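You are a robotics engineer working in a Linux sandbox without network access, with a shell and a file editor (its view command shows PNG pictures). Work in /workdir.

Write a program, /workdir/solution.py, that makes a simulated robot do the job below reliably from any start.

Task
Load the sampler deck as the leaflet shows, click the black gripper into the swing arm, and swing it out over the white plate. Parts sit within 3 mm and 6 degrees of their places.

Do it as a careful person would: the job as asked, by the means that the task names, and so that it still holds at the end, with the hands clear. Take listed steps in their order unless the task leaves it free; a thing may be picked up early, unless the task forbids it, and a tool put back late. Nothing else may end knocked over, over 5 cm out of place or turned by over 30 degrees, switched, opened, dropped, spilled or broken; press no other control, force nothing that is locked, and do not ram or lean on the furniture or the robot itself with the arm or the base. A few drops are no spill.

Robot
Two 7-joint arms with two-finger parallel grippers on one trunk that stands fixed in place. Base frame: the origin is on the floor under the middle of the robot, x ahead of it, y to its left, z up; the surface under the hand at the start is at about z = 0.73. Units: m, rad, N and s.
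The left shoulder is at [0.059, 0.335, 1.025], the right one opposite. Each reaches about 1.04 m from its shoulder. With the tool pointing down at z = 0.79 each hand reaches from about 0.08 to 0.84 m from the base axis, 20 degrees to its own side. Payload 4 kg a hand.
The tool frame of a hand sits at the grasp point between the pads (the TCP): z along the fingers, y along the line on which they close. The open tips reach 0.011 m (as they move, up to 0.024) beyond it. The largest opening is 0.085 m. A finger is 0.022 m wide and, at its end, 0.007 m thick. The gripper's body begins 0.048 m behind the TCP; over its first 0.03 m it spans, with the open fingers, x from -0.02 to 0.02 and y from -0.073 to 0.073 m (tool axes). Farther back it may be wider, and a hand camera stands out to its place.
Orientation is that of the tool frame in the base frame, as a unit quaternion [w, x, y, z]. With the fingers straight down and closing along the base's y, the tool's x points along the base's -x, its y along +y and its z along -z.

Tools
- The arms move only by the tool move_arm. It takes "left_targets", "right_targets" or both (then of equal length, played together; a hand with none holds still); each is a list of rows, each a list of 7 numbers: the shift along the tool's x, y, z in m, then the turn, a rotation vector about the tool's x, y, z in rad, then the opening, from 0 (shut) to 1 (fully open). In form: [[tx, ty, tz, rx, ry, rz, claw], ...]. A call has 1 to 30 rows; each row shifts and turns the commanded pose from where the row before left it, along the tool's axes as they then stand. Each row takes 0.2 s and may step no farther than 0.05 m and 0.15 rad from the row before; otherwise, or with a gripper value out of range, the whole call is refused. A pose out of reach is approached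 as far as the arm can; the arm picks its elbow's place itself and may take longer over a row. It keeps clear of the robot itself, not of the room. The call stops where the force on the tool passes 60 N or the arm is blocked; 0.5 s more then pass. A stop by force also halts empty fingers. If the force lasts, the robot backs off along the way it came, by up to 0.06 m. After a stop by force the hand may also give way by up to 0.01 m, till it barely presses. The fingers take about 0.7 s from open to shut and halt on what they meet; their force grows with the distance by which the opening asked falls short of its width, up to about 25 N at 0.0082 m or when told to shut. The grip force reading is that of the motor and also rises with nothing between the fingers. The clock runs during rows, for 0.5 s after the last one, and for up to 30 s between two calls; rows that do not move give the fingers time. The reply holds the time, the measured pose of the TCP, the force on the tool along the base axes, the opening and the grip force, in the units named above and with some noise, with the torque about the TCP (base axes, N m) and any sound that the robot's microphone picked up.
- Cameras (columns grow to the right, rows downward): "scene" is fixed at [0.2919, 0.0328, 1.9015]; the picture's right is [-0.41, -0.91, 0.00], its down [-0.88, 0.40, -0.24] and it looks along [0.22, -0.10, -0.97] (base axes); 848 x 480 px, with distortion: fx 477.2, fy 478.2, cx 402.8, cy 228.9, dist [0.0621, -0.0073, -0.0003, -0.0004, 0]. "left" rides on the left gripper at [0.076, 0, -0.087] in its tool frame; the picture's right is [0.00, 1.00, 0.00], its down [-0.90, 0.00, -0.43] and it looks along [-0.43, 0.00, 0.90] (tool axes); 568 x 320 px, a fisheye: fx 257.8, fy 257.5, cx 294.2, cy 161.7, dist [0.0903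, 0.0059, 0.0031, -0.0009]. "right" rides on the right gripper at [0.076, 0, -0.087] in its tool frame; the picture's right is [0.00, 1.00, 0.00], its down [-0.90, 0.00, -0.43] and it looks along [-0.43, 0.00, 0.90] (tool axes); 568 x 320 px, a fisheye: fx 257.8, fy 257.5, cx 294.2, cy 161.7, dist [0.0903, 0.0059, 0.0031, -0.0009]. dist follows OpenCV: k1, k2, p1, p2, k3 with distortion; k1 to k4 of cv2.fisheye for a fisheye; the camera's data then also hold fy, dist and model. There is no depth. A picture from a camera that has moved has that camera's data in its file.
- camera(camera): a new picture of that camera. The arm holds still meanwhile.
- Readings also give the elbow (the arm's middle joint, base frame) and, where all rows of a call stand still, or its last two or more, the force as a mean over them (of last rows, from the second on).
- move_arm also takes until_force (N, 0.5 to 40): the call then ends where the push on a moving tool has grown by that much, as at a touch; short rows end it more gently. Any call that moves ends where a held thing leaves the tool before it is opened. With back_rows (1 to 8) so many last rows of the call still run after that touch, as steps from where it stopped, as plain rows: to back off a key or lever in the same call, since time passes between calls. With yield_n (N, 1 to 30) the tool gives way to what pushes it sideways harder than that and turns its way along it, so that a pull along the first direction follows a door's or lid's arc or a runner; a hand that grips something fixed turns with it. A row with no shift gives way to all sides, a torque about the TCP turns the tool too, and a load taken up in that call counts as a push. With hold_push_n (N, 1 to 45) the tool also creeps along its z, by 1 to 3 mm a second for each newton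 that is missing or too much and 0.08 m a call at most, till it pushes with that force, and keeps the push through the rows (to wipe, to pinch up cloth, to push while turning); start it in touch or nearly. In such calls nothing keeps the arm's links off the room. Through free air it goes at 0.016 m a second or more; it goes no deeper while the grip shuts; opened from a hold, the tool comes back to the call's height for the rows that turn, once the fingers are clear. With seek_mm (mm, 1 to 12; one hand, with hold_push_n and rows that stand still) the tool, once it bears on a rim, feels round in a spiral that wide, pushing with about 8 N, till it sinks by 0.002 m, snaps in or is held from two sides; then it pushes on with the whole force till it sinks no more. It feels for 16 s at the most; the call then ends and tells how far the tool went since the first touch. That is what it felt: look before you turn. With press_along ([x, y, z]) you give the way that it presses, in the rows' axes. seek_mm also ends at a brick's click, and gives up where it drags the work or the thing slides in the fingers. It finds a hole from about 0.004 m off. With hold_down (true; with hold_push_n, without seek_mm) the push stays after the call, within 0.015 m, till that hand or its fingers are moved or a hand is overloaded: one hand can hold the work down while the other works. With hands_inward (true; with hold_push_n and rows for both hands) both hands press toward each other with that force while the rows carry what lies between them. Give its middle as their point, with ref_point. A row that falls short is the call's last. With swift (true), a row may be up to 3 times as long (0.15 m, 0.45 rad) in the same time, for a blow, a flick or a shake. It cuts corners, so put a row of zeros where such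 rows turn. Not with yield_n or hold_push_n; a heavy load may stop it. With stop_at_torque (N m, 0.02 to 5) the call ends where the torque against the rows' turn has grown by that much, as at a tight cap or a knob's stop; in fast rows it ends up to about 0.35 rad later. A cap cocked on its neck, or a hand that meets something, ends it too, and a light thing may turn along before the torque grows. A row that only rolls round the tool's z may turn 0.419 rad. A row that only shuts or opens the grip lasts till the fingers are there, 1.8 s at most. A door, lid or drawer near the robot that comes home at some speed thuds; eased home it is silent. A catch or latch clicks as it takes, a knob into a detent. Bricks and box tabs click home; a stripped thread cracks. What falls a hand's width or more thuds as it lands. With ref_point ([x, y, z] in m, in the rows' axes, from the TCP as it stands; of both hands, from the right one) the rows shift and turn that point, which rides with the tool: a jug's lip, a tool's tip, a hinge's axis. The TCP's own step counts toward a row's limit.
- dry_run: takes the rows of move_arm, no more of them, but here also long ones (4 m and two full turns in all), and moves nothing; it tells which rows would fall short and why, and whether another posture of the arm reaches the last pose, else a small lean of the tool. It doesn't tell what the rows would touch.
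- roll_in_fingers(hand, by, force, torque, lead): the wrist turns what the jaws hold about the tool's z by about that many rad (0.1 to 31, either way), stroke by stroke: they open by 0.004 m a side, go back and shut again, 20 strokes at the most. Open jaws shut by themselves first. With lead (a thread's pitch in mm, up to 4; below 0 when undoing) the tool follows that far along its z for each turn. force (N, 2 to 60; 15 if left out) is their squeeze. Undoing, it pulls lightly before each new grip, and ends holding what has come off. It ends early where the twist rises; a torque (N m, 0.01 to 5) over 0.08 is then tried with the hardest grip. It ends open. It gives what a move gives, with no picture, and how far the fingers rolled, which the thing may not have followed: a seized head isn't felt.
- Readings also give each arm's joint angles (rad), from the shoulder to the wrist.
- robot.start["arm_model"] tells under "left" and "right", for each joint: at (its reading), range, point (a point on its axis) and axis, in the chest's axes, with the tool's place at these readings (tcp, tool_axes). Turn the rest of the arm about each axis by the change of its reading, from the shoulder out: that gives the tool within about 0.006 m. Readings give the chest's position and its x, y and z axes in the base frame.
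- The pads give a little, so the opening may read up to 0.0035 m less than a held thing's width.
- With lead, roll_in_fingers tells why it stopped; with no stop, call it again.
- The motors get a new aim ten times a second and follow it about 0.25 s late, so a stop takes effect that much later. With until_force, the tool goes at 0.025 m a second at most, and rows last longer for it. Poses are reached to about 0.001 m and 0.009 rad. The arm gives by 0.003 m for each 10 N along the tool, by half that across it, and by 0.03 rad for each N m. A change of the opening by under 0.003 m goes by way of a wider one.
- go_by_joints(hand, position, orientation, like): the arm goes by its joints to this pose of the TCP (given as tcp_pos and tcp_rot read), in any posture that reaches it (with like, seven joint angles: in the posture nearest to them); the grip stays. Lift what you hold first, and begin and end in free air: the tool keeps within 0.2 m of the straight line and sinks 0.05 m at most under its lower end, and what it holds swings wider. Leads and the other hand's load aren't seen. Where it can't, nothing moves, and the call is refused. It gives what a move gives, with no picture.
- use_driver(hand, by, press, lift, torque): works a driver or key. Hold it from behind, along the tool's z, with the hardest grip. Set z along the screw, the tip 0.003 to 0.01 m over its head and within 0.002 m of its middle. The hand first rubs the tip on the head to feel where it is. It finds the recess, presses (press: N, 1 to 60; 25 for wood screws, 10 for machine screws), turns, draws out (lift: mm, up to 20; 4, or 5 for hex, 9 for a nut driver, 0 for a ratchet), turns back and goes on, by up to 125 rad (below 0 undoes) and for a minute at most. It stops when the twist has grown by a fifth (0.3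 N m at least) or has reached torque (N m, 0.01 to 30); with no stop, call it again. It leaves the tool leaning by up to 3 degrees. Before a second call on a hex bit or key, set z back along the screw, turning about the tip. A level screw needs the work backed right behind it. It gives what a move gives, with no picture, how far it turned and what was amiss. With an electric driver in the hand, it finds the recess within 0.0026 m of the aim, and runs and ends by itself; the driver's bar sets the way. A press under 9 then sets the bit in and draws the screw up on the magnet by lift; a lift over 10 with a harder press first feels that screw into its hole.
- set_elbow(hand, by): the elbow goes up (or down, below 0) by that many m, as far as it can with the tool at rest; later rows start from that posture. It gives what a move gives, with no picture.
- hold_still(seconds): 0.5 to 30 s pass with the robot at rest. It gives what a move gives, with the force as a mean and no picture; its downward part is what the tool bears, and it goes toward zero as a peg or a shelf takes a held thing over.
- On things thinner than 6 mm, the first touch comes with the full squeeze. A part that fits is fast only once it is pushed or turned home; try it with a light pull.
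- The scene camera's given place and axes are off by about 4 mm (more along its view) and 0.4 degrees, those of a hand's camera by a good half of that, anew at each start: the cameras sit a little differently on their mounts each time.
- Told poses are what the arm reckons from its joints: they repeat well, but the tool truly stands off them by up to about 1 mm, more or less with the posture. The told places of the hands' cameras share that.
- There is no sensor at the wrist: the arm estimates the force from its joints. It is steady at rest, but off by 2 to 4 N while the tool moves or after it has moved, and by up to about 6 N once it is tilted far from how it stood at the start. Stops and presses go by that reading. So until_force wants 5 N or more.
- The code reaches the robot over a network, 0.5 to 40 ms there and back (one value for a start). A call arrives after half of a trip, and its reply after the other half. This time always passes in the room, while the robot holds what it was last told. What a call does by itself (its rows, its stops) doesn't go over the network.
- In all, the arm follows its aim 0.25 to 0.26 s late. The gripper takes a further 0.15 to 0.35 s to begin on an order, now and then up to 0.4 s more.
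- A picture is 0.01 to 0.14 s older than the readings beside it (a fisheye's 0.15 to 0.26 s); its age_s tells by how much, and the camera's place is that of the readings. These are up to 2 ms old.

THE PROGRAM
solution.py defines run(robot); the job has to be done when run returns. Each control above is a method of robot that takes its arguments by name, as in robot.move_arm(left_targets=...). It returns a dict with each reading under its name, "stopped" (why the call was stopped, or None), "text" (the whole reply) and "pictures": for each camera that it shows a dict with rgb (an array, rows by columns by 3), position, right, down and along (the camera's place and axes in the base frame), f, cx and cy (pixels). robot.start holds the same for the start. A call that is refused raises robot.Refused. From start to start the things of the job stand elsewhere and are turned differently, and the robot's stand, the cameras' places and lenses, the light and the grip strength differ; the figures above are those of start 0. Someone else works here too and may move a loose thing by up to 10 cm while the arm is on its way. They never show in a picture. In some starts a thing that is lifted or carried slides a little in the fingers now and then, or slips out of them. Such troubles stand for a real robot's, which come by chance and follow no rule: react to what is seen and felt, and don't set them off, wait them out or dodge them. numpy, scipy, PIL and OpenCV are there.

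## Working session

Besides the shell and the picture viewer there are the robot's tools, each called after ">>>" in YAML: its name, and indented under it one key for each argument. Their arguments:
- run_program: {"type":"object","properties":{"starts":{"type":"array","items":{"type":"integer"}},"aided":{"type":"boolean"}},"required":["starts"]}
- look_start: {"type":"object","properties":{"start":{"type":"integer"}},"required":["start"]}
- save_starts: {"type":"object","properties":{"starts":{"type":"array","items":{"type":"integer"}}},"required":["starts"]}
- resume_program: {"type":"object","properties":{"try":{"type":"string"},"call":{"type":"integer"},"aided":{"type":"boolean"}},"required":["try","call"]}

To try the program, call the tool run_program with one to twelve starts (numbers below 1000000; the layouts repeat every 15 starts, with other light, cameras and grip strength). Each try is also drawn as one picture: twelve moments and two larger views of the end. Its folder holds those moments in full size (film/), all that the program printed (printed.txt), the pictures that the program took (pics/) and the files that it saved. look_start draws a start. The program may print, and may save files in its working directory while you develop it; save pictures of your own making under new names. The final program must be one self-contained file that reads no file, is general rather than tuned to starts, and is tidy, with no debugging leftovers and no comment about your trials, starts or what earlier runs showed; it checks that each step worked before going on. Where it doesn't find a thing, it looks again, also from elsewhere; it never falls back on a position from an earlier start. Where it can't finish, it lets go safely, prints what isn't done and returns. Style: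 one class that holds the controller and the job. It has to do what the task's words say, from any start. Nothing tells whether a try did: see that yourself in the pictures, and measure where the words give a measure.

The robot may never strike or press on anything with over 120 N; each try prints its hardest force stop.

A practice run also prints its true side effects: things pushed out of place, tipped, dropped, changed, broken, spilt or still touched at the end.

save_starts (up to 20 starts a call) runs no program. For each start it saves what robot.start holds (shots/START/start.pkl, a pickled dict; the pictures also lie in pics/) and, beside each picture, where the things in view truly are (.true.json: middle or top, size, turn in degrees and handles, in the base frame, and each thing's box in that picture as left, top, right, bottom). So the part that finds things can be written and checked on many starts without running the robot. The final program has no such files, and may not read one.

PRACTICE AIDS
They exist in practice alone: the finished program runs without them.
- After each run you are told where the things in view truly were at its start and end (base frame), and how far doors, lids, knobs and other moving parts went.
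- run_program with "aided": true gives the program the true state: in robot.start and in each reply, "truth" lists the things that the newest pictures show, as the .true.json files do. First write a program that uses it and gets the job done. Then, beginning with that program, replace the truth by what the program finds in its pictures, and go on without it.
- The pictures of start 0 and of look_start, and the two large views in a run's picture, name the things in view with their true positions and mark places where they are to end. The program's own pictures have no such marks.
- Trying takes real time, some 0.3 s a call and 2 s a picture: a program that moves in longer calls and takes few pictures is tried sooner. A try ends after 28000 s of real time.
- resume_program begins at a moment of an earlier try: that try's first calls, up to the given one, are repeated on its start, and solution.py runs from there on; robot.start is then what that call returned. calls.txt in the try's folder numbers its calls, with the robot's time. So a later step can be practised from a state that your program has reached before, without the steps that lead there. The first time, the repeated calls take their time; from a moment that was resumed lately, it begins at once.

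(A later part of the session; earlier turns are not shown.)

```bash
cd /workdir && ls && md5sum solution.py dev/final_039.py && diff -r src dev/src_039; wc -l src/*.py solution.py
```

```text
__pycache__
build.sh
data
dev
final.sh
pics
runs
set
shots
solution.py
src
start0
v
2a30151541e92853eb5f961962c4ba52  solution.py
2a30151541e92853eb5f961962c4ba52  dev/final_039.py
diff -r src/25_parts.py dev/src_039/25_parts.py
14c14
< def handle(width, axis, z, x=0.0, y=0.0, cost=0.0):
---
> def handle(width, axis, z, x=0.0):
16c16
<     return Record(width=width, axis=np.eye(3)[axis], point=np.array([x, y, z]), cost=cost)
---
>     return Record(width=width, axis=np.eye(3)[axis], point=np.array([x, 0, z]))
57,58c57
<         [handle(0.016, 0, 0.034), handle(0.065, 2, 0.0325), handle(0.016, 0, 0.011, cost=4),
<          handle(0.018, 0, 0.058, cost=4)],
---
>         [handle(0.016, 0, 0.034), handle(0.065, 2, 0.0325)],
68c67
<         [handle(0.044, 0, 0.030), handle(0.055, 2, 0.0275), *(handle(0.044, 0, z, cost=4) for z in (0.01, 0.047))],
---
>         [handle(0.044, 0, 0.030), handle(0.055, 2, 0.0275)],
74,75c73
<         [handle(0.028, 0, 0.027), handle(0.062, 2, 0.031), handle(0.028, 0, 0.010, cost=4),
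<          handle(0.021, 0, 0.058, cost=4)],
---
>         [handle(0.028, 0, 0.027), handle(0.062, 2, 0.031)],
107,109c105
<         [handle(0.034, 0, 0.046), handle(0.034, 1, 0.062), handle(0.034, 1, 0.084), handle(0.034, 0, 0.103, cost=4),
<          handle(0.022, 1, 0.084, 0.037, cost=4), handle(0.069, 1, 0.026, cost=4), handle(0.073, 2, 0.0685, cost=4),
<          *(handle(0.014, 0, 0.012, 0, y, cost=4) for y in (-0.032, 0.032))],
---
>         [handle(0.034, 0, 0.046), handle(0.034, 1, 0.062), handle(0.034, 1, 0.084)],
diff -r src/35_search.py dev/src_039/35_search.py
261,264d260
< def leans(pose):
<     return 0.65 < pose[2, 2] <= 0.9
< 
< 
diff -r src/40_plan.py dev/src_039/40_plan.py
10c10
<     """Grips for a part that doesn't stand: by its handles that lie about level and, if it only leans, as usual."""
---
>     """Grips for a part that doesn't stand upright, by those of its handles that lie about level."""
12c12
<     grips = list(part.grips) if leans(pose) else []
---
>     grips = []
20c20
<                                     cost=place.cost + (0.016 - depth) * 60 + 5 * bool(along)))
---
>                                     cost=(0.016 - depth) * 60 + 5 * bool(along)))
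138,139d137
<     if leans(pose):
<         return [upright, upright]
    46 src/00_head.py
   173 src/10_geom.py
    94 src/15_arm.py
   106 src/20_models.py
   120 src/25_parts.py
   140 src/30_vision.py
   275 src/35_search.py
   243 src/40_plan.py
   315 src/50_robot.py
   370 src/55_job.py
  1850 solution.py
  3732 total
```

```bash
cd /workdir && cat src/25_parts.py
```

```text
def make_grip(width, middle, floor, turn=0, cost=0.0, along=0.0, leans=LEANS):
    """A way to hold a part: across a width, aimed at a point in it, with the finger tips kept above a floor."""
    return Record(width=width, aim=flat(along, 0, middle, np.radians(turn)), depth=middle - floor, cost=cost,
                  leans=np.radians(leans))


def long_grips(width, length, middle, floor, high_floor):
    """Grips across a long part: best deep and in its middle, at need shallow or toward an end."""
    return [make_grip(width, middle + (level - floor) / 2, level, cost=shallow + 3 * abs(share),
                      along=share * (length / 2 - 0.01))
            for level, shallow in ((floor, 0), (high_floor, 2.5)) for share in (0, 0.5, -0.5, 1, -1)]


def handle(width, axis, z, x=0.0, y=0.0, cost=0.0):
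    """A place at which a toppled part can be gripped along one of its axes."""
    return Record(width=width, axis=np.eye(3)[axis], point=np.array([x, y, z]), cost=cost)


def box_handles(length, width, height):
    return [handle(size, axis, height / 2, end * (length / 2 - 0.018))
            for axis, size in ((1, width), (2, height)) for end in (0, 1, -1)]


def make_part(pieces, grips, handles, place, turns=(0, 180), hue=None, saturation=0.25, base="deck", depth=0.007,
              slack=0.003):
    """A loose thing of the job.

    Its place is given in the frame of its base, where it sinks by depth into what guides it; it may be let go
    within slack above that. It looks the same at each of the turns about its axis. Hue and least saturation are
    those of its last piece.
    """
    model = shape(*pieces)
    body = pieces[-1].corners
    middle = np.average([solid.corners.mean(0) for solid in model.solids], 0,
                        [np.ptp(solid.corners, axis=0).prod() for solid in model.solids])
    return Record(model=model, grips=grips, handles=handles, place=place, turns=np.radians(turns),
                  round=len(turns) > 2, hue=hue, saturation=saturation, base=base, depth=depth, slack=slack,
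                  middle=middle, core=body.mean(0) + 0.6 * (body - body.mean(0)),
                  points=np.r_[model.corners, model.edges[::3, :3]])


def slot(name):
    return flat(SLOT_X, SLOTS[name][0], DECK_TOP)


def trough(name, hue):
    return make_part(
        [mark(bevelled(0.094, 0.0223, 0.0012), 0.0426, tone=1),
         prism(bevelled(0.099, 0.0276, 0.002), 0.001, 0.0426, creases=False)],
        long_grips(0.028, 0.100, 0.028, 0.014, 0.031), box_handles(0.100, 0.028, 0.043), slot(name), hue=hue)


def tube(hole, hue):
    return make_part(
        [prism(circle(0.016), 0.0018, 0.054, creases=False), prism(circle(0.018), 0.054, 0.0648)],
        [make_grip(0.018, 0.059, 0.044), make_grip(0.018, 0.060, 0.055, cost=2, leans=LEANS[:5])],
        [handle(0.016, 0, 0.034), handle(0.065, 2, 0.0325), handle(0.016, 0, 0.011, cost=4),
         handle(0.018, 0, 0.058, cost=4)],
        flat(0.027 * hole, 0, 0.004), ALL_ROUND, hue, base="tube block", depth=0.026, slack=0.017)


ALL_ROUND = range(0, 360, 15)
# The parts, in the order of the leaflet's steps
PARTS = {
    "waste cup": make_part(
        [mark(circle(0.0374), 0.055, tone=1), prism(circle(0.044), 0, 0.055)],
        [make_grip(0.044, 0.040, 0.026), make_grip(0.044, 0.050, 0.043, cost=2, leans=LEANS[:7])],
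        [handle(0.044, 0, 0.030), handle(0.055, 2, 0.0275), *(handle(0.044, 0, z, cost=4) for z in (0.01, 0.047))],
        flat(*RINGS["waste cup"][:2], DECK_TOP), ALL_ROUND, hue=44),
    "dye vial": make_part(
        [prism(circle(0.021), 0.0485, 0.0615, creases=False),
         unseen(prism(circle(0.0272), 0, 0.041, creases=False), 0.022)],
        [make_grip(0.028, 0.032, 0.020), make_grip(0.021, 0.055, 0.043, cost=0.3)],
        [handle(0.028, 0, 0.027), handle(0.062, 2, 0.031), handle(0.028, 0, 0.010, cost=4),
         handle(0.021, 0, 0.058, cost=4)],
        flat(*RINGS["dye vial"][:2], DECK_TOP), ALL_ROUND, hue=20, saturation=0.12),
    "tube block": make_part(
        [*holes(4, 1, 0.027, 0, 0.0164, 0.030, 16), prism(rectangle(0.112, 0.034), 0.0005, 0.030)],
        long_grips(0.034, 0.112, 0.020, 0.008, 0.020), box_handles(0.112, 0.034, 0.030), slot("tube block")),
    "blue trough": trough("blue trough", hue=222),
    "orange trough": trough("orange trough", hue=24),
    "tip rack": make_part(
        [*holes(10, 4, 0.009, 0.009, 0.0039, 0.055, 6), prism(rectangle(0.095, 0.045), 0.040, 0.0426),
         unseen(prism(rectangle(0.087, 0.033), 0.040, 0.0545)), prism(rectangle(0.099, 0.049), 0, 0.040)],
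        long_grips(0.050, 0.100, 0.029, 0.017, 0.031), box_handles(0.100, 0.050, 0.055), slot("tip rack")),
    "purple tube": tube(1.5, hue=269),
    "green tube": tube(0.5, hue=137),
    "yellow tube": tube(-0.5, hue=48),
    "red tube": tube(-1.5, hue=2),
    "assay plate": make_part(
        [*holes(8, 4, 0.0125, 0.0115, 0.007, 0.0178), prism(rectangle(0.1083, 0.0543), 0.001, 0.0178)],
        long_grips(0.054, 0.108, 0.011, 0.0035, 0.0136), box_handles(0.108, 0.054, 0.018), slot("assay plate")),
    "plate cover": make_part(
        [prism(rectangle(0.0306, 0.008), 0.0122, 0.0208),
         prism(bevelled(0.114, 0.0595, 0.0017), 0.0006, 0.0085, creases=False)],
        [make_grip(0.008, 0.017, 0.0115), make_grip(0.032, 0.017, 0.0115, 90, 1.0),
         *(make_grip(0.059, 0.006, 0.002, 0, 1.5 + 64 * abs(along), along)
           for along in (0.023, -0.023, 0.046, -0.046))],
        [], flat(0, 0, 0.0102), hue=206, saturation=0.05, base="assay plate"),
    "black gripper": make_part(
        [*(mark(circle(0.007, x, 0, 8), 0.105, tone=-1) for x in (-0.009, 0.009)),
         *(prism(rectangle(0.014, 0.004, 0, y), 0, 0.032) for y in (-0.032, 0.032)),
         prism(rectangle(0.020, 0.0696), 0.032, 0.0395), prism(rectangle(0.031, 0.022, 0.0315), PEG[2], PEG_ARM_TOP),
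         prism(rectangle(0.0114, 0.0114, PEG[0]), 0.065, PEG[2]), prism(rectangle(0.0324, 0.0324), 0.040, 0.104)],
        [make_grip(0.034, 0.084, 0.068), make_grip(0.034, 0.084, 0.068, 180, 1.5),
         make_grip(0.034, 0.098, 0.091, 90, 1.0), make_grip(0.034, 0.098, 0.091, 270, 1.0)],
        [handle(0.034, 0, 0.046), handle(0.034, 1, 0.062), handle(0.034, 1, 0.084), handle(0.034, 0, 0.103, cost=4),
         handle(0.022, 1, 0.084, 0.037, cost=4), handle(0.069, 1, 0.026, cost=4), handle(0.073, 2, 0.0685, cost=4),
         *(handle(0.014, 0, 0.012, 0, y, cost=4) for y in (-0.032, 0.032))],
        flat(SOCKET[0] + PEG[0], YIELDING_SIDE, SOCKET[2] - PEG[2], np.pi), (0,), base="swing arm", depth=0.016,
        slack=0.005),
}
MODELS = {"deck": DECK, "leaflet": LEAFLET, "swing arm": SWING_ARM, **{name: PARTS[name].model for name in PARTS}}
BEAM_GRIPS = [make_grip(0.023, 0.119, 0.108, turn, along=0.042) for turn in (0, 180)]
BEAM_OPENING = 0.04
# Plain parts are looked for first, so that they can't be taken for the fainter ones
SEARCH_ORDER = ("waste cup", "blue trough", "orange trough", "tip rack", "assay plate", "black gripper", "tube block",
                "purple tube", "green tube", "yellow tube", "red tube", "dye vial", "plate cover")
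```

```bash
cd /workdir && cat src/40_plan.py
```

```text
# ---------------------------------------------------------------- planning

def hold_pose(grip, lean):
    """The tool's pose in a part's frame; a lean above 0 raises the camera's side."""
    to_tips = (grip.depth - 0.012 * abs(np.sin(lean))) / np.cos(lean)
    return grip.aim @ frame(rotation=(0, lean + np.pi, 0)) @ frame((0, 0, to_tips - tip_reach(grip.width)))


def toppled_grips(part, pose):
    """Grips for a part that doesn't stand: by its handles that lie about level and, if it only leans, as usual."""
    ground = apply(pose, part.model.corners)[:, 2].min()
    grips = list(part.grips) if leans(pose) else []
    for place in part.handles:
        point, across = apply(pose, place.point), pose[:3, :3] @ place.axis
        room = point[2] - ground - 0.002 - abs(across[2]) * (place.width / 2 + 0.012)
        if abs(across[2]) < 0.65 and room > 0.003:
            for side, depth, along in product((1, -1), {min(room, 0.016), min(room, 0.009)}, (0, 0.007, -0.007)):
                aim = inverse(pose) @ frame(point, level_axes(side * across)) @ flat(along, 0)
                grips.append(Record(width=place.width, aim=aim, depth=depth, leans=np.radians((*LEANS, -LEANS[-1])),
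                                    cost=place.cost + (0.016 - depth) * 60 + 5 * bool(along)))
    return grips


def hand_station(hand, pose):
    """The station of a tool pose, with the yaw in the middle of this wrist's range."""
    station = pose_station(pose, 0)
    span = arm_span(hand, station)
    return pose_station(pose, SIDE[hand] * np.radians(163) + np.arctan2(span[1], span[0]))


def backed(pose, distance=STANDOFF):
    """A tool pose drawn back along the fingers."""
    return pose @ frame((0, 0, -distance))


def crowding(poses, opening, solids):
    """A cost for how near the hand comes to things at some poses; endless if it touches."""
    points = hand_points(round(opening, 3))
    nearest = gaps(np.concatenate([apply(pose, points) for pose in poses]), solids, 0.018)
    return np.inf if nearest.min() < 0.0015 else (((0.018 - nearest) / 0.014) ** 3).sum()


def reach_cost(hand, poses):
    """A cost for the worst strain of an arm at some tool poses; endless if one is out of reach."""
    worst = 0.0
    for pose in poses:
        worst = max(worst, strain(hand, hand_station(hand, pose)))
        if worst > 1:
            return np.inf
    return worst ** 2


def handicap(failures, hand, hold):
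    """A cost for using a hand, or its very hold, again after plans with it have failed."""
    return sum(1 + (pose_distance(hold, plan.hold) < 0.025) for plan in failures if plan.hand == hand)


def best_end(part, poses, hold, width, solids, hands):
    """For each of the hands that can, the best way to take or leave a part at one of the poses."""
    best = {hand: Record(cost=np.inf) for hand in hands}
    for pose in poses if hands else ():
        for turn in part.turns if abs(pose[2, 2]) > 0.9 or not part.round else [0]:
            tool = pose @ flat(0, 0, 0, turn) @ hold
            if tool[2, 2] > -0.35:
                continue
            raised = moved(tool, (0, 0, part.depth + HOVER))
            costs = {hand: reach_cost(hand, [tool, raised, backed(tool)]) for hand in hands}
            if not any(costs[hand] < best[hand].cost for hand in hands):
                continue
            sweep, own = [tool, backed(tool, STANDOFF / 2), backed(tool)], placed_solids(part.model, pose)
            tight, opening = min((crowding(sweep + [raised], span, solids) + crowding(sweep, span, own), span)
                                 for span in width + np.array([0.016, 0.009, 0.006]))
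            for hand in hands:
                if costs[hand] + tight < best[hand].cost:
                    best[hand] = Record(cost=costs[hand] + tight, pose=pose, turn=flat(0, 0, 0, turn), opening=opening)
    return {hand: end for hand, end in best.items() if end.cost < np.inf}


def best_transfer(part, start, goals, solids, failures):
    """The best way for one hand to bring a part from its pose to one of the goals, if there is any."""
    options = [(grip.cost + 2 * lean ** 2 + 0.3 * max(-lean, 0), grip, lean)
               for grip in (part.grips if stands(start) else toppled_grips(part, start)) for lean in grip.leans]
    best = Record(cost=np.inf, hand=None, final=False)
    for extra, grip, lean in sorted(options, key=lambda option: option[0]):
        hold = hold_pose(grip, lean)
        if extra + 0.6 > best.cost:
            break
        if all((goal @ flat(0, 0, 0, turn) @ hold)[2, 2] > -0.35 for goal in goals[:1] for turn in part.turns):
            continue
        takes = best_end(part, [start], hold, grip.width, solids, SIDE)
        for hand, leave in best_end(part, goals, hold, grip.width, solids, takes).items():
            cost = takes[hand].cost + leave.cost + extra + handicap(failures, hand, hold)
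            if cost < best.cost:
                best = Record(hand=hand, grip=grip, hold=hold, take=takes[hand], leave=leave, cost=cost, final=False)
    return best


def free_spots(part, deck, solids, rest=np.eye(4), yaws=(0, 45, -45)):
    """Poses for a part on open parts of the table, where both hands or one can work at ease; the best come first."""
    def room(pose, limit):
        return gaps(apply(pose, part.points[::2]) + (0, 0, 0.005), solids, limit).min()

    spots = [deck @ flat(x, y) for x in np.arange(-0.26, 0.11, 0.03) for y in np.arange(-0.39, 0.40, 0.03)]
    rated = [(room(spot @ rest, 0.07), spot) for spot in spots]
    chosen = []
    for gap, spot in sorted(rated, key=lambda pair: np.hypot(pair[1][0, 3] - 0.5, pair[1][1, 3] / 2) - 5 * pair[0]):
        if gap > 0.015 and all(np.linalg.norm((spot - other)[:3, 3]) > 0.1 for other in chosen):
            chosen.append(spot)
    yaws = [0] if part.round and stands(rest) else np.radians(yaws)
    poses = [spot @ flat(0, 0, 0, yaw) @ rest for spot in chosen[:5] for yaw in yaws]
    return [pose for pose in poses if room(pose, 0.02) > 0.01]


def plan_transfer(part, start, goal, deck, solids, failures):
    """A transfer straight to the goal or, where that is awkward, to a free spot from which it goes better."""
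    room = solids + [TABLE_TOP]
    best = best_transfer(part, start, [goal], room, failures)
    best.final = True
    for spot in free_spots(part, deck, solids) if best.cost > AWKWARD else ():
        if not best.final and np.linalg.norm((spot - best.leave.pose)[:3, 3]) > 0.01:
            break
        first = best_transfer(part, start, [spot], room, failures)
        if first.cost + 1 < best.cost:
            first.cost += 1 + max(best_transfer(part, spot, [goal], room, failures).cost - 4, 0)
            best = min(best, first, key=lambda plan: plan.cost)
    return best


def way_up(part, pose):
    """The shortest series of ways to rest that leads from a toppled part's pose to upright, one grip for each turn."""
    def one_grip(a, b):
        """Tells whether the hand can come from one direction that is steep enough in both poses."""
        ups = np.array([a[2, :3], b[2, :3]])
        pairs = [ups - np.outer(ups @ place.axis, place.axis) for place in part.handles]
        return any((pair @ unit(unit(pair).sum(0))).min() > 0.55 for pair in pairs)

    upright, *rests = resting_ways(part)
    if leans(pose):
        return [upright, upright]
    own = max(rests, key=lambda rest: max((rest @ flat(0, 0, 0, turn))[2, :3] @ pose[2, :3] for turn in part.turns))
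    ways = [[own, *between, upright] for count in range(3) for between in permutations(rests, count)]
    return min((way for way in ways if all(map(one_grip, way, way[1:]))), default=[],
               key=lambda way: (len(way), max(-a[2, :3] @ b[2, :3] for a, b in zip(way, way[1:]))))


def plan_raising(part, start, deck, solids, failures):
    """A transfer that turns a toppled part toward upright or, failing that, lays it where that can be done."""
    room, way = solids + [TABLE_TOP], way_up(part, start)
    spots = [free_spots(part, deck, solids, rest, range(0, 360, 45)) for rest in way[:3]]
    for index in (1, 0) if way else ():
        plan = best_transfer(part, start, spots[index], room, failures)
        if plan.hand and stands(way[index]):
            return plan
        for pose in spots[index] if plan.hand else ():
            if best_transfer(part, pose, spots[index + 1][:16], room, failures).hand:
                plan = best_transfer(part, start, [pose], room, failures)
                if plan.hand:
                    return plan
    return Record(hand=None)


def plan_press(pose, solids, failures):
    """The best hand and tool pose for pressing on the gripper, with the finger tips' lowest edge over its peg."""
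    options = []
    for turn in np.arange(4) * np.pi / 2:
        for lean in np.radians(LEANS[:7]):
            hold = (flat(PEG[0], 0, PEG_ARM_TOP + 0.004, turn) @ frame(rotation=(0, lean + np.pi, 0))
                    @ frame((0.011 * np.sign(lean), 0, -tip_reach(0))))
            for hand, end in best_end(PARTS["black gripper"], [pose], hold, 0, solids, SIDE).items():
                cost = end.cost + 4 * lean ** 2 + handicap(failures, hand, hold)
                options.append(Record(hand=hand, tool=pose @ hold, cost=cost))
    return min(options, key=lambda option: option.cost, default=None)


def plan_swing(arm, angle, solids, carried, failures):
    """The best hand and its tool's poses for turning the swing arm by its beam through an angle."""
    options = []
    for grip in BEAM_GRIPS:
        for lean in grip.leans:
            hold = hold_pose(grip, lean)
            poses = [arm @ flat(0, 0, 0, turn) @ hold for turn in np.linspace(0, angle, 19)]
            ends = [backed(poses[0]), backed(poses[-1])]
            cost = (crowding(poses[::3] + ends, BEAM_OPENING, solids)
                    + crowding([poses[0], ends[0]], BEAM_OPENING, carried) + 2 * lean ** 2)
            for hand in SIDE:
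                if abs(hand_station(hand, poses[-1])[3] - hand_station(hand, poses[0])[3]) < np.pi:
                    options.append(Record(hand=hand, hold=hold, poses=poses,
                                          cost=cost + reach_cost(hand, poses) + handicap(failures, hand, hold)))
    return min(options, key=lambda option: option.cost)


def route(hand, start, goal, points, solids, laden):
    """Stations from start to goal that are safe for the points of the tool and its load; a load is kept low."""
    known = {}

    def gap_at(station):
        key = station.tobytes()
        if key not in known:
            reachable = strain(hand, station) <= max(1.1, strain(hand, start))
            gap = gaps(apply(station_pose(station), points), solids, CLEARANCE).min() if reachable else -2
            known[key] = gap - (gap < 0.0005)
        return known[key]

    def slack(stations, wanted, floor):
        """By how much a stretch keeps more distance than is wanted; it is followed only while that is over a floor."""
        track, least = interpolate(stations, 0.012, 0.09), np.inf
        for station in track[len(track) // 2::4] + track[::-1]:
            least = min(least, gap_at(station) - wanted + 0.002)
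            if least <= floor:
                break
        return least

    def way_out(station, aside, level):
        stations = [station] if aside is None else [station, within_reach(hand, shifted(station, (*aside, 0.008)))]
        return stations + [within_reach(hand, shifted(stations[-1], (0, 0, max(level - stations[-1][2], 0))))]

    def crossing(a, b, bow):
        side = np.cross(unit((b - a)[:3]), (0, 0, 1))
        return [a, shifted((a + b) / 2, bow * side), b]

    def cost(option):
        level, bow, pair = option
        detour = abs(bow) / 2 + sum(np.hypot(*aside) + 0.05 for aside in pair if aside)
        return detour + (2.6 * level if laden else abs(level - CRUISE))

    asides = [(size * np.cos(turn), size * np.sin(turn)) for size in (0.035, 0.08) for turn in np.arange(8) * np.pi / 4]
    asides += [(-0.14, 0), (-0.22, 0)]
    pairs = [*product([None, *asides], [None]), *product([None], asides), ((-0.08, 0),) * 2, ((-0.2, 0),) * 2]
    levels = min(start[2], goal[2]) + np.arange(0, 0.22, 0.025)
    best, best_slack = None, -0.5
    for level, bow, pair in sorted(product(levels, BOWS, pairs), key=cost):
        out, back = (way_out(end, aside, level) for end, aside in zip((start, goal), pair))
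        across, margin = crossing(out[-1], back[-1], bow), np.inf
        for stretch, wanted in ((out, gap_at(start)), (back, gap_at(goal)), (across, CLEARANCE)):
            if margin > best_slack:
                margin = min(margin, slack(stretch, wanted, best_slack))
        if margin > best_slack:
            best, best_slack = out[1:] + across[1:-1] + back[::-1], margin
        if best_slack >= 0:
            break
    return best
```

```bash
cd /workdir && cat src/55_job.py
```

```text
    # ------------------------------------------------------------ handling a part

    def take(self, name, plan):
        """Goes to a part, looks at it once more from close by, grips it and lifts it."""
        part, hand, pose = PARTS[name], plan.hand, self.poses[name]
        self.park(OTHER[hand])
        self.opening[hand] = plan.take.opening
        self.travel(hand, hand_station(hand, backed(pose @ plan.take.turn @ plan.hold)))
        view = self.look(hand)
        fit = fit_close(view, part, pose, self.solids(name, "deck"))
        self.log("take", name, fit, pose)
        if fit.merit < (FAINT if self.doubts[name] or not stands(pose) else FOUND):
            self.doubts[name] += 1
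            raise self.Setback("it is not where it was")
        if self.notice_strays(view):
            raise self.Setback("other things are not where they were")
        self.poses[name] = fit.pose
        tool = fit.pose @ plan.take.turn @ plan.hold
        self.move({hand: [self.station_for(hand, backed(tool, 0.055))]}, step=0.01)
        if not self.press(hand, self.station_for(hand, tool), 0.005):
            raise self.Setback("the fingers met something")
        self.set_fingers(hand, 0)
        self.log("grip", name)
        if abs(self.reply[hand + "_opening"] - plan.grip.width + 0.0005) > 0.0035:
            raise self.Setback("the grip has the wrong width")
        view = self.look(hand)
        fit = fit_gripped(view, part, plan.grip, plan.hold, self.poses[name] @ plan.take.turn)
        self.log("held", name, fit, view.tool @ inverse(plan.hold), view.tool)
        if fit.merit < FAINT / 2:
            raise self.Setback("it is not in the fingers as it should be")
        self.load = Record(name=name, part=part, hand=hand, grip=plan.grip, hold=fit.hold, first_hold=fit.hold,
                           merit=fit.merit, may_turn=not part.round)
        self.clicked = self.clicked and part.base != "swing arm"
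        del self.poses[name]
        self.lift(HOVER + (part.depth if pose[2, 3] > TABLE + 0.005 else 0.007))

    def lift(self, height):
        hand = self.load.hand
        self.move({hand: [shifted(self.station[hand], (0, 0, height))]}, step=0.012)
        self.check_grip()

    def gripping(self):
        return self.load and self.reply[self.load.hand + "_opening"] > self.load.grip.width - 0.005

    def check_grip(self):
        if not self.gripping():
            raise self.Setback("it slipped out of the fingers")

    def look_at_load(self):
        """Sees how the load sits in the fingers and the tool stands to the deck; returns the correction of poses."""
        load = self.load
        self.check_grip()
        view = self.look(load.hand)
        fit = follow_held(view, load)
        self.log("held", load.name, fit, view.tool @ inverse(load.hold), view.tool)
        if fit.merit < 0.35 * load.merit:
            raise self.Setback("it is not seen in the fingers")
        load.hold = fit.hold
        return self.register(view, placed_solids(load.part.model, fit.pose))

    def way_to_leave(self, poses):
        """The best way to leave the load, as it now sits in the fingers, at one of the poses, if there is any."""
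        load = self.load
        return best_end(load.part, poses, load.hold, load.grip.width, self.obstacles(), [load.hand]).get(load.hand)

    def carry(self, goal, leave):
        """Brings the load over a goal and lines it up; returns the station that seats it and the way to leave it."""
        load, hand = self.load, self.load.hand
        up = (0, 0, load.part.depth + HOVER)
        tool = goal @ leave.turn @ load.hold
        for _ in range(5):
            hover = hand_station(hand, moved(tool, up))
            way = hover - self.station[hand]
            if np.linalg.norm(way) > 0.3 or np.linalg.norm(way[:2]) > 0.02:
                self.travel(hand, hover)
            else:
                self.move({hand: [hover]}, SETTLE, 0.01)
            planned = load.hold
            correction = self.look_at_load()
            slid = pose_distance(planned, load.hold) > 0.006
            if slid and crowding([goal @ leave.turn @ load.hold], leave.opening, self.obstacles()) == np.inf:
                leave = self.way_to_leave([goal])
                if not leave:
                    raise self.Setback("it has turned too far in the fingers")
            tool = inverse(correction) @ goal @ leave.turn @ load.hold
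            change = hand_station(hand, moved(tool, up)) - self.station[hand]
            self.log("align", load.name, change, correction, Record(tool=self.tool(hand)))
            if np.linalg.norm(change[:2]) < 0.004 and change[2] < HOVER - 0.004 and np.linalg.norm(change[3:]) < 0.03:
                return self.station_for(hand, tool), leave
        raise self.Setback("it does not stay still in the fingers")

    def lower(self, station, goal):
        """Lowers the load to its seat; tells whether it went in rather than stopping on a rim."""
        load, hand = self.load, self.load.hand
        sunk = np.clip((load.hold - load.first_hold)[2, 3], 0, 0.01)
        self.move({hand: [shifted(station, (0, 0, load.part.depth + 0.005))]}, 2, 0.01)
        self.press(hand, shifted(station, (0, 0, -0.001 - sunk)), 0.002)
        self.log("seat", load.name, self.station[hand] - station)
        if self.station[hand][2] - station[2] < load.part.slack and load.part.base != "swing arm":
            return True
        self.move({hand: []}, still=SETTLE)
        pose = self.look_at_load() @ self.tool(hand) @ inverse(load.hold)
        excess = (apply(pose, load.part.points) - apply(goal, load.part.points))[:, 2].max()
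        self.log("note", "above seat", excess)
        return excess < load.part.slack

    def click_in(self):
        """Presses the gripper's peg home with the finger tips till the catch is heard; returns the hand that did."""
        plan = plan_press(self.poses["black gripper"], self.solids("black gripper"), self.failures)
        if not plan:
            raise self.Setback("it can't be pressed")
        hand = plan.hand
        self.park(OTHER[hand])
        self.set_fingers(hand, 0)
        self.travel(hand, hand_station(hand, backed(plan.tool, 0.05)))
        tool = inverse(self.register(self.look(hand), self.solids("deck", "swing arm", *self.seated))) @ plan.tool
        self.move({hand: [self.station_for(hand, moved(tool, (0, 0, 0.008)))]}, step=0.01)
        deepest = self.station_for(hand, moved(tool, (0, 0, -0.012)))
        for force in (15, 15, 22):
            if not self.clicked:
                self.move({hand: [deepest]}, step=0.002, until_force=force)
                self.log("grip", "click")
        self.draw_back(hand)
        return hand

    def put(self, goal, leave, final):
        """Carries the load to a goal and leaves it there; after a jam it tries again a little to the side."""
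        load = self.load
        for go in range(len(NUDGES) if final else 2):
            station, leave = self.carry(goal, leave)
            nudge = 0.0012 * level_axes(self.tool(load.hand)[:3, 1])[:, :2] @ NUDGES[self.jams % len(NUDGES)]
            if self.lower(shifted(station, nudge), goal @ leave.turn):
                self.poses[load.name] = goal
                self.let_go(load.hand, leave.opening)
                return
            self.jams += final
            self.lift(max(station[2] + load.part.depth + HOVER - self.station[load.hand][2], 0))
            if final and go > 0 and pose_distance(load.hold, load.first_hold) > 0.004:
                break
        raise self.Setback("it jams")

    def put_aside(self):
        """Stands the load on a free spot of the table; failing that, lowers it where it is till it touches."""
        load, hand = self.load, self.load.hand
        leave = self.way_to_leave(free_spots(load.part, self.poses["deck"], self.solids(), yaws=range(0, 360, 45)))
        with suppress(self.Setback):
            if leave:
                self.lift(load.part.depth)
                load.may_turn = True
                self.put(leave.pose, leave, False)
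        if self.gripping():
            self.press(hand, np.r_[self.station[hand][:2], TABLE + 0.026, self.station[hand][3:]], 0.003)

    def withdraw(self, hand):
        """Leaves a hand empty and clear of the work after a setback; returns where it was."""
        if self.gripping():
            self.put_aside()
        last = self.station[hand][:3]
        self.let_go(hand, self.opening[hand] or min(max(self.reply[hand + "_opening"] + 0.012, 0.03), OPEN))
        return last

    def in_place(self, name, views):
        """Tells whether the pictures show a part on its place."""
        part, goal = PARTS[name], self.goal(name)
        others = self.solids(name, "deck", "plate cover")
        fit = fit_resting(views, part, goal, others, 0.02)
        self.log("inspect", name, fit, goal)
        if fit.merit < FAINT or misplacement(part, fit.pose, goal) > SEATED:
            return False
        freedom = (0.001, 0.001, 0, 0, 0, 0.01 * (not part.round))
        self.poses[name] = fit_pose(views, part.model, goal, freedom, (3, 1.5), others).pose
        return True

    def transfer(self, name, plan):
        """Carries out a plan for a part; tells whether the part is then seen on its place."""
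        self.take(name, plan)
        self.put(plan.leave.pose, plan.leave, plan.final)
        if not plan.final:
            return False
        hand = plan.hand if self.is_fast(name) else self.click_in()
        view = self.look(hand)
        self.register(view, placed_solids(PARTS[name].model, self.goal(name)))
        if not self.in_place(name, [view]):
            raise self.Setback("it is not seen on its place")
        self.notice_strays(view)
        return True

    def is_fast(self, name):
        """Tells whether a part that was just put on its place needs no click or has made it."""
        return PARTS[name].base != "swing arm" or self.clicked

    def plan_for(self, name, aside=False):
        """The next transfer of a part on its way to its place or, if it is to go aside, to a free spot."""
        part, start, deck, solids = PARTS[name], self.poses[name], self.poses["deck"], self.solids(name)
        if not stands(start):
            return plan_raising(part, start, deck, solids, self.failures)
        if aside:
            spots = free_spots(part, deck, self.solids())
            return best_transfer(part, start, spots, solids + [TABLE_TOP], self.failures)
        return plan_transfer(part, start, self.goal(name), deck, solids, self.failures)

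    def carry_out(self, name, plan):
        """Tries a transfer; if it fails or stands a part up, finds that anew. Tells whether it is on its place."""
        start = self.poses[name]
        last = start[:3, 3]
        try:
            if not plan.hand:
                raise self.Setback("it can't be gripped")
            self.log("plan", name, plan)
            placed = self.transfer(name, plan)
            if stands(start) or not stands(plan.leave.pose):
                return placed
        except self.Setback as setback:
            print(f"Setback with the {name}: {setback}.")
            self.log("note", name, "SETBACK", setback)
            self.failures.append(plan)
            if plan.hand:
                last = self.withdraw(plan.hand)
        self.find_again(name, self.poses[name][:3, 3] if name in self.poses else last)
        return self.is_on_place(name)

    def is_on_place(self, name):
        """Tells whether a part was found on its place; if so, it is from now on taken to face as that does."""
        if misplacement(PARTS[name], self.poses[name], self.goal(name)) > SEATED:
            return False
        self.poses[name] = facing(PARTS[name], self.poses[name], self.goal(name))
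        return True

    def make_room(self, name):
        """Moves a neighbour of a part out of the way, a loose one if possible; tells whether there was one."""
        outline = apply(self.poses[name], PARTS[name].points)
        staying = [name, *(PARTS[other].base for other in (name, *self.seated))]
        near = {other: gaps(outline, placed_solids(PARTS[other].model, self.poses[other]), 0.07).min()
                + 0.04 * (other in self.seated) for other in PARTS if other not in staying}
        for other in sorted(near, key=near.get):
            plan = near[other] < 0.07 and self.plan_for(other, aside=True)
            if plan and plan.hand:
                self.unseat([other])
                self.carry_out(other, plan)
                return True
        return False

    def unseat(self, names):
        self.seated = [name for name in self.seated if name not in names]

    def bring(self, name):
        """One go at bringing a part to its place, or to a spot on the way; tells whether it is fast on its place."""
        while self.strays:
            self.find_again(self.strays[0], self.poses[self.strays[0]][:3, 3])
        if self.is_on_place(name) and self.is_fast(name):
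            return True
        plan = self.plan_for(name)
        hemmed_in = not plan.hand and any(not failure.hand for failure in self.failures)
        if hemmed_in and self.make_room(name):
            return False
        return self.carry_out(name, plan) and self.is_fast(name)

    def install(self, name):
        """Brings a part to its place, in as many goes as that takes."""
        self.failures, self.jams = [], 0
        if not any(self.bring(name) for _ in range(GOES)):
            raise self.Unfinished(f"the {name} would not go to its place")
        self.seated.append(name)

    # ------------------------------------------------------------ the steps

    def misplaced_parts(self):
        """Looks the deck over; returns the seated parts that are not on their places."""
        views = self.look_around(self.on_deck((-0.01, -0.02, 0.04)))
        self.find_swing_arm(views)
        for view in views:
            self.register(view)
        good = [name for name in self.seated if self.in_place(name, views)]
        good += [PARTS[name].base for name in good]
        return [name for name in self.seated if name not in good]

    def install_all(self, names):
        """Brings the named parts to their places in order, looks them over and puts right what has moved."""
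        for _ in range(2 * len(names)):
            waiting = [name for name in names if name not in self.seated]
            if not waiting:
                waiting = self.misplaced_parts()
                self.unseat(waiting)
                self.strays += waiting
            if not waiting:
                return
            self.install(waiting[0])
        raise self.Unfinished("the parts would not stay on their places")

    def swing_left(self):
        """The angle by which the swing arm has yet to turn to stand over the plate."""
        return wrap(heading(self.poses["deck"]) + np.pi - heading(self.poses["swing arm"]))

    def swing(self):
        """Takes the swing arm by its beam and leads it round to its stop; returns the plan by which it went."""
        arm, angle = self.poses["swing arm"], self.swing_left()
        carried = scene([(MODELS[name], self.poses[name]) for name in ("swing arm", "black gripper")]).solids
        plan = plan_swing(arm, angle - 0.015, self.solids("swing arm", "black gripper"), carried, self.failures)
        if plan.cost == np.inf:
            raise self.Unfinished("the swing arm can't be gripped")
        hand = plan.hand
        self.log("note", "swing", plan.cost, hand)
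        try:
            self.park(OTHER[hand])
            self.opening[hand] = BEAM_OPENING
            self.travel(hand, within_reach(hand, hand_station(hand, backed(plan.poses[0]))))
            back = inverse(self.register(self.look(hand)))
            stations = [hand_station(hand, back @ pose) for pose in plan.poses]
            if not self.press(hand, stations[0], 0.005):
                raise self.Setback("the fingers met something")
            self.set_fingers(hand, 0)
            self.log("grip", "swing")
            if abs(self.reply[hand + "_opening"] - BEAM_GRIPS[0].width) >= 0.004:
                raise self.Setback("the grip has the wrong width")
            self.move({hand: stations[1:]}, 2, until_force=25)
            self.log("grip", "swing")
            self.poses["swing arm"] = self.tool(hand) @ inverse(back @ plan.poses[0]) @ arm
            self.poses["black gripper"] = self.goal("black gripper")
        except self.Setback as setback:
            print(f"Setback with the swing arm: {setback}.")
            self.log("note", "swing", "SETBACK", setback)
        self.let_go(hand, BEAM_OPENING)
        return plan

    def swing_out(self):
        """Swings the arm over the plate and looks everything over."""
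        self.failures = []
        for _ in range(3):
            plan = self.swing()
            misplaced = self.misplaced_parts()
            self.log("note", "swing left", np.degrees(self.swing_left()))
            if misplaced:
                self.unseat(misplaced)
                raise self.Unfinished("parts have left their places")
            if abs(self.swing_left()) < AT_STOP:
                return
            self.failures.append(plan)
        raise self.Unfinished("the swing arm would not go over the plate")

    def finish(self):
        """Lets go of what is still held and takes both hands clear."""
        with suppress(self.Setback, self.robot.Refused):
            if self.load:
                self.withdraw(self.load.hand)
        with suppress(self.robot.Refused):
            if "deck" in self.poses:
                self.park_both()

    def run(self):
        """Does the job step by step, or tells what is left undone."""
        try:
            self.find_all()
            self.install_all([name for name in PARTS if name != "black gripper"])
            self.install_all(list(PARTS))
            self.swing_out()
            print("The deck is loaded and the gripper is swung out over the plate.")
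        except (self.Unfinished, self.Setback, self.robot.Refused) as trouble:
            left = [name for name in PARTS if name not in self.seated]
            if "swing arm" not in self.poses or abs(self.swing_left()) >= AT_STOP:
                left.append("swinging the arm out")
            print(f"Stopped: {trouble}. Not done: {', '.join(left)}.")
        finally:
            self.finish()

    def log(self, *a):
        pass


def run(robot):
    DeckLoader(robot).run()
```

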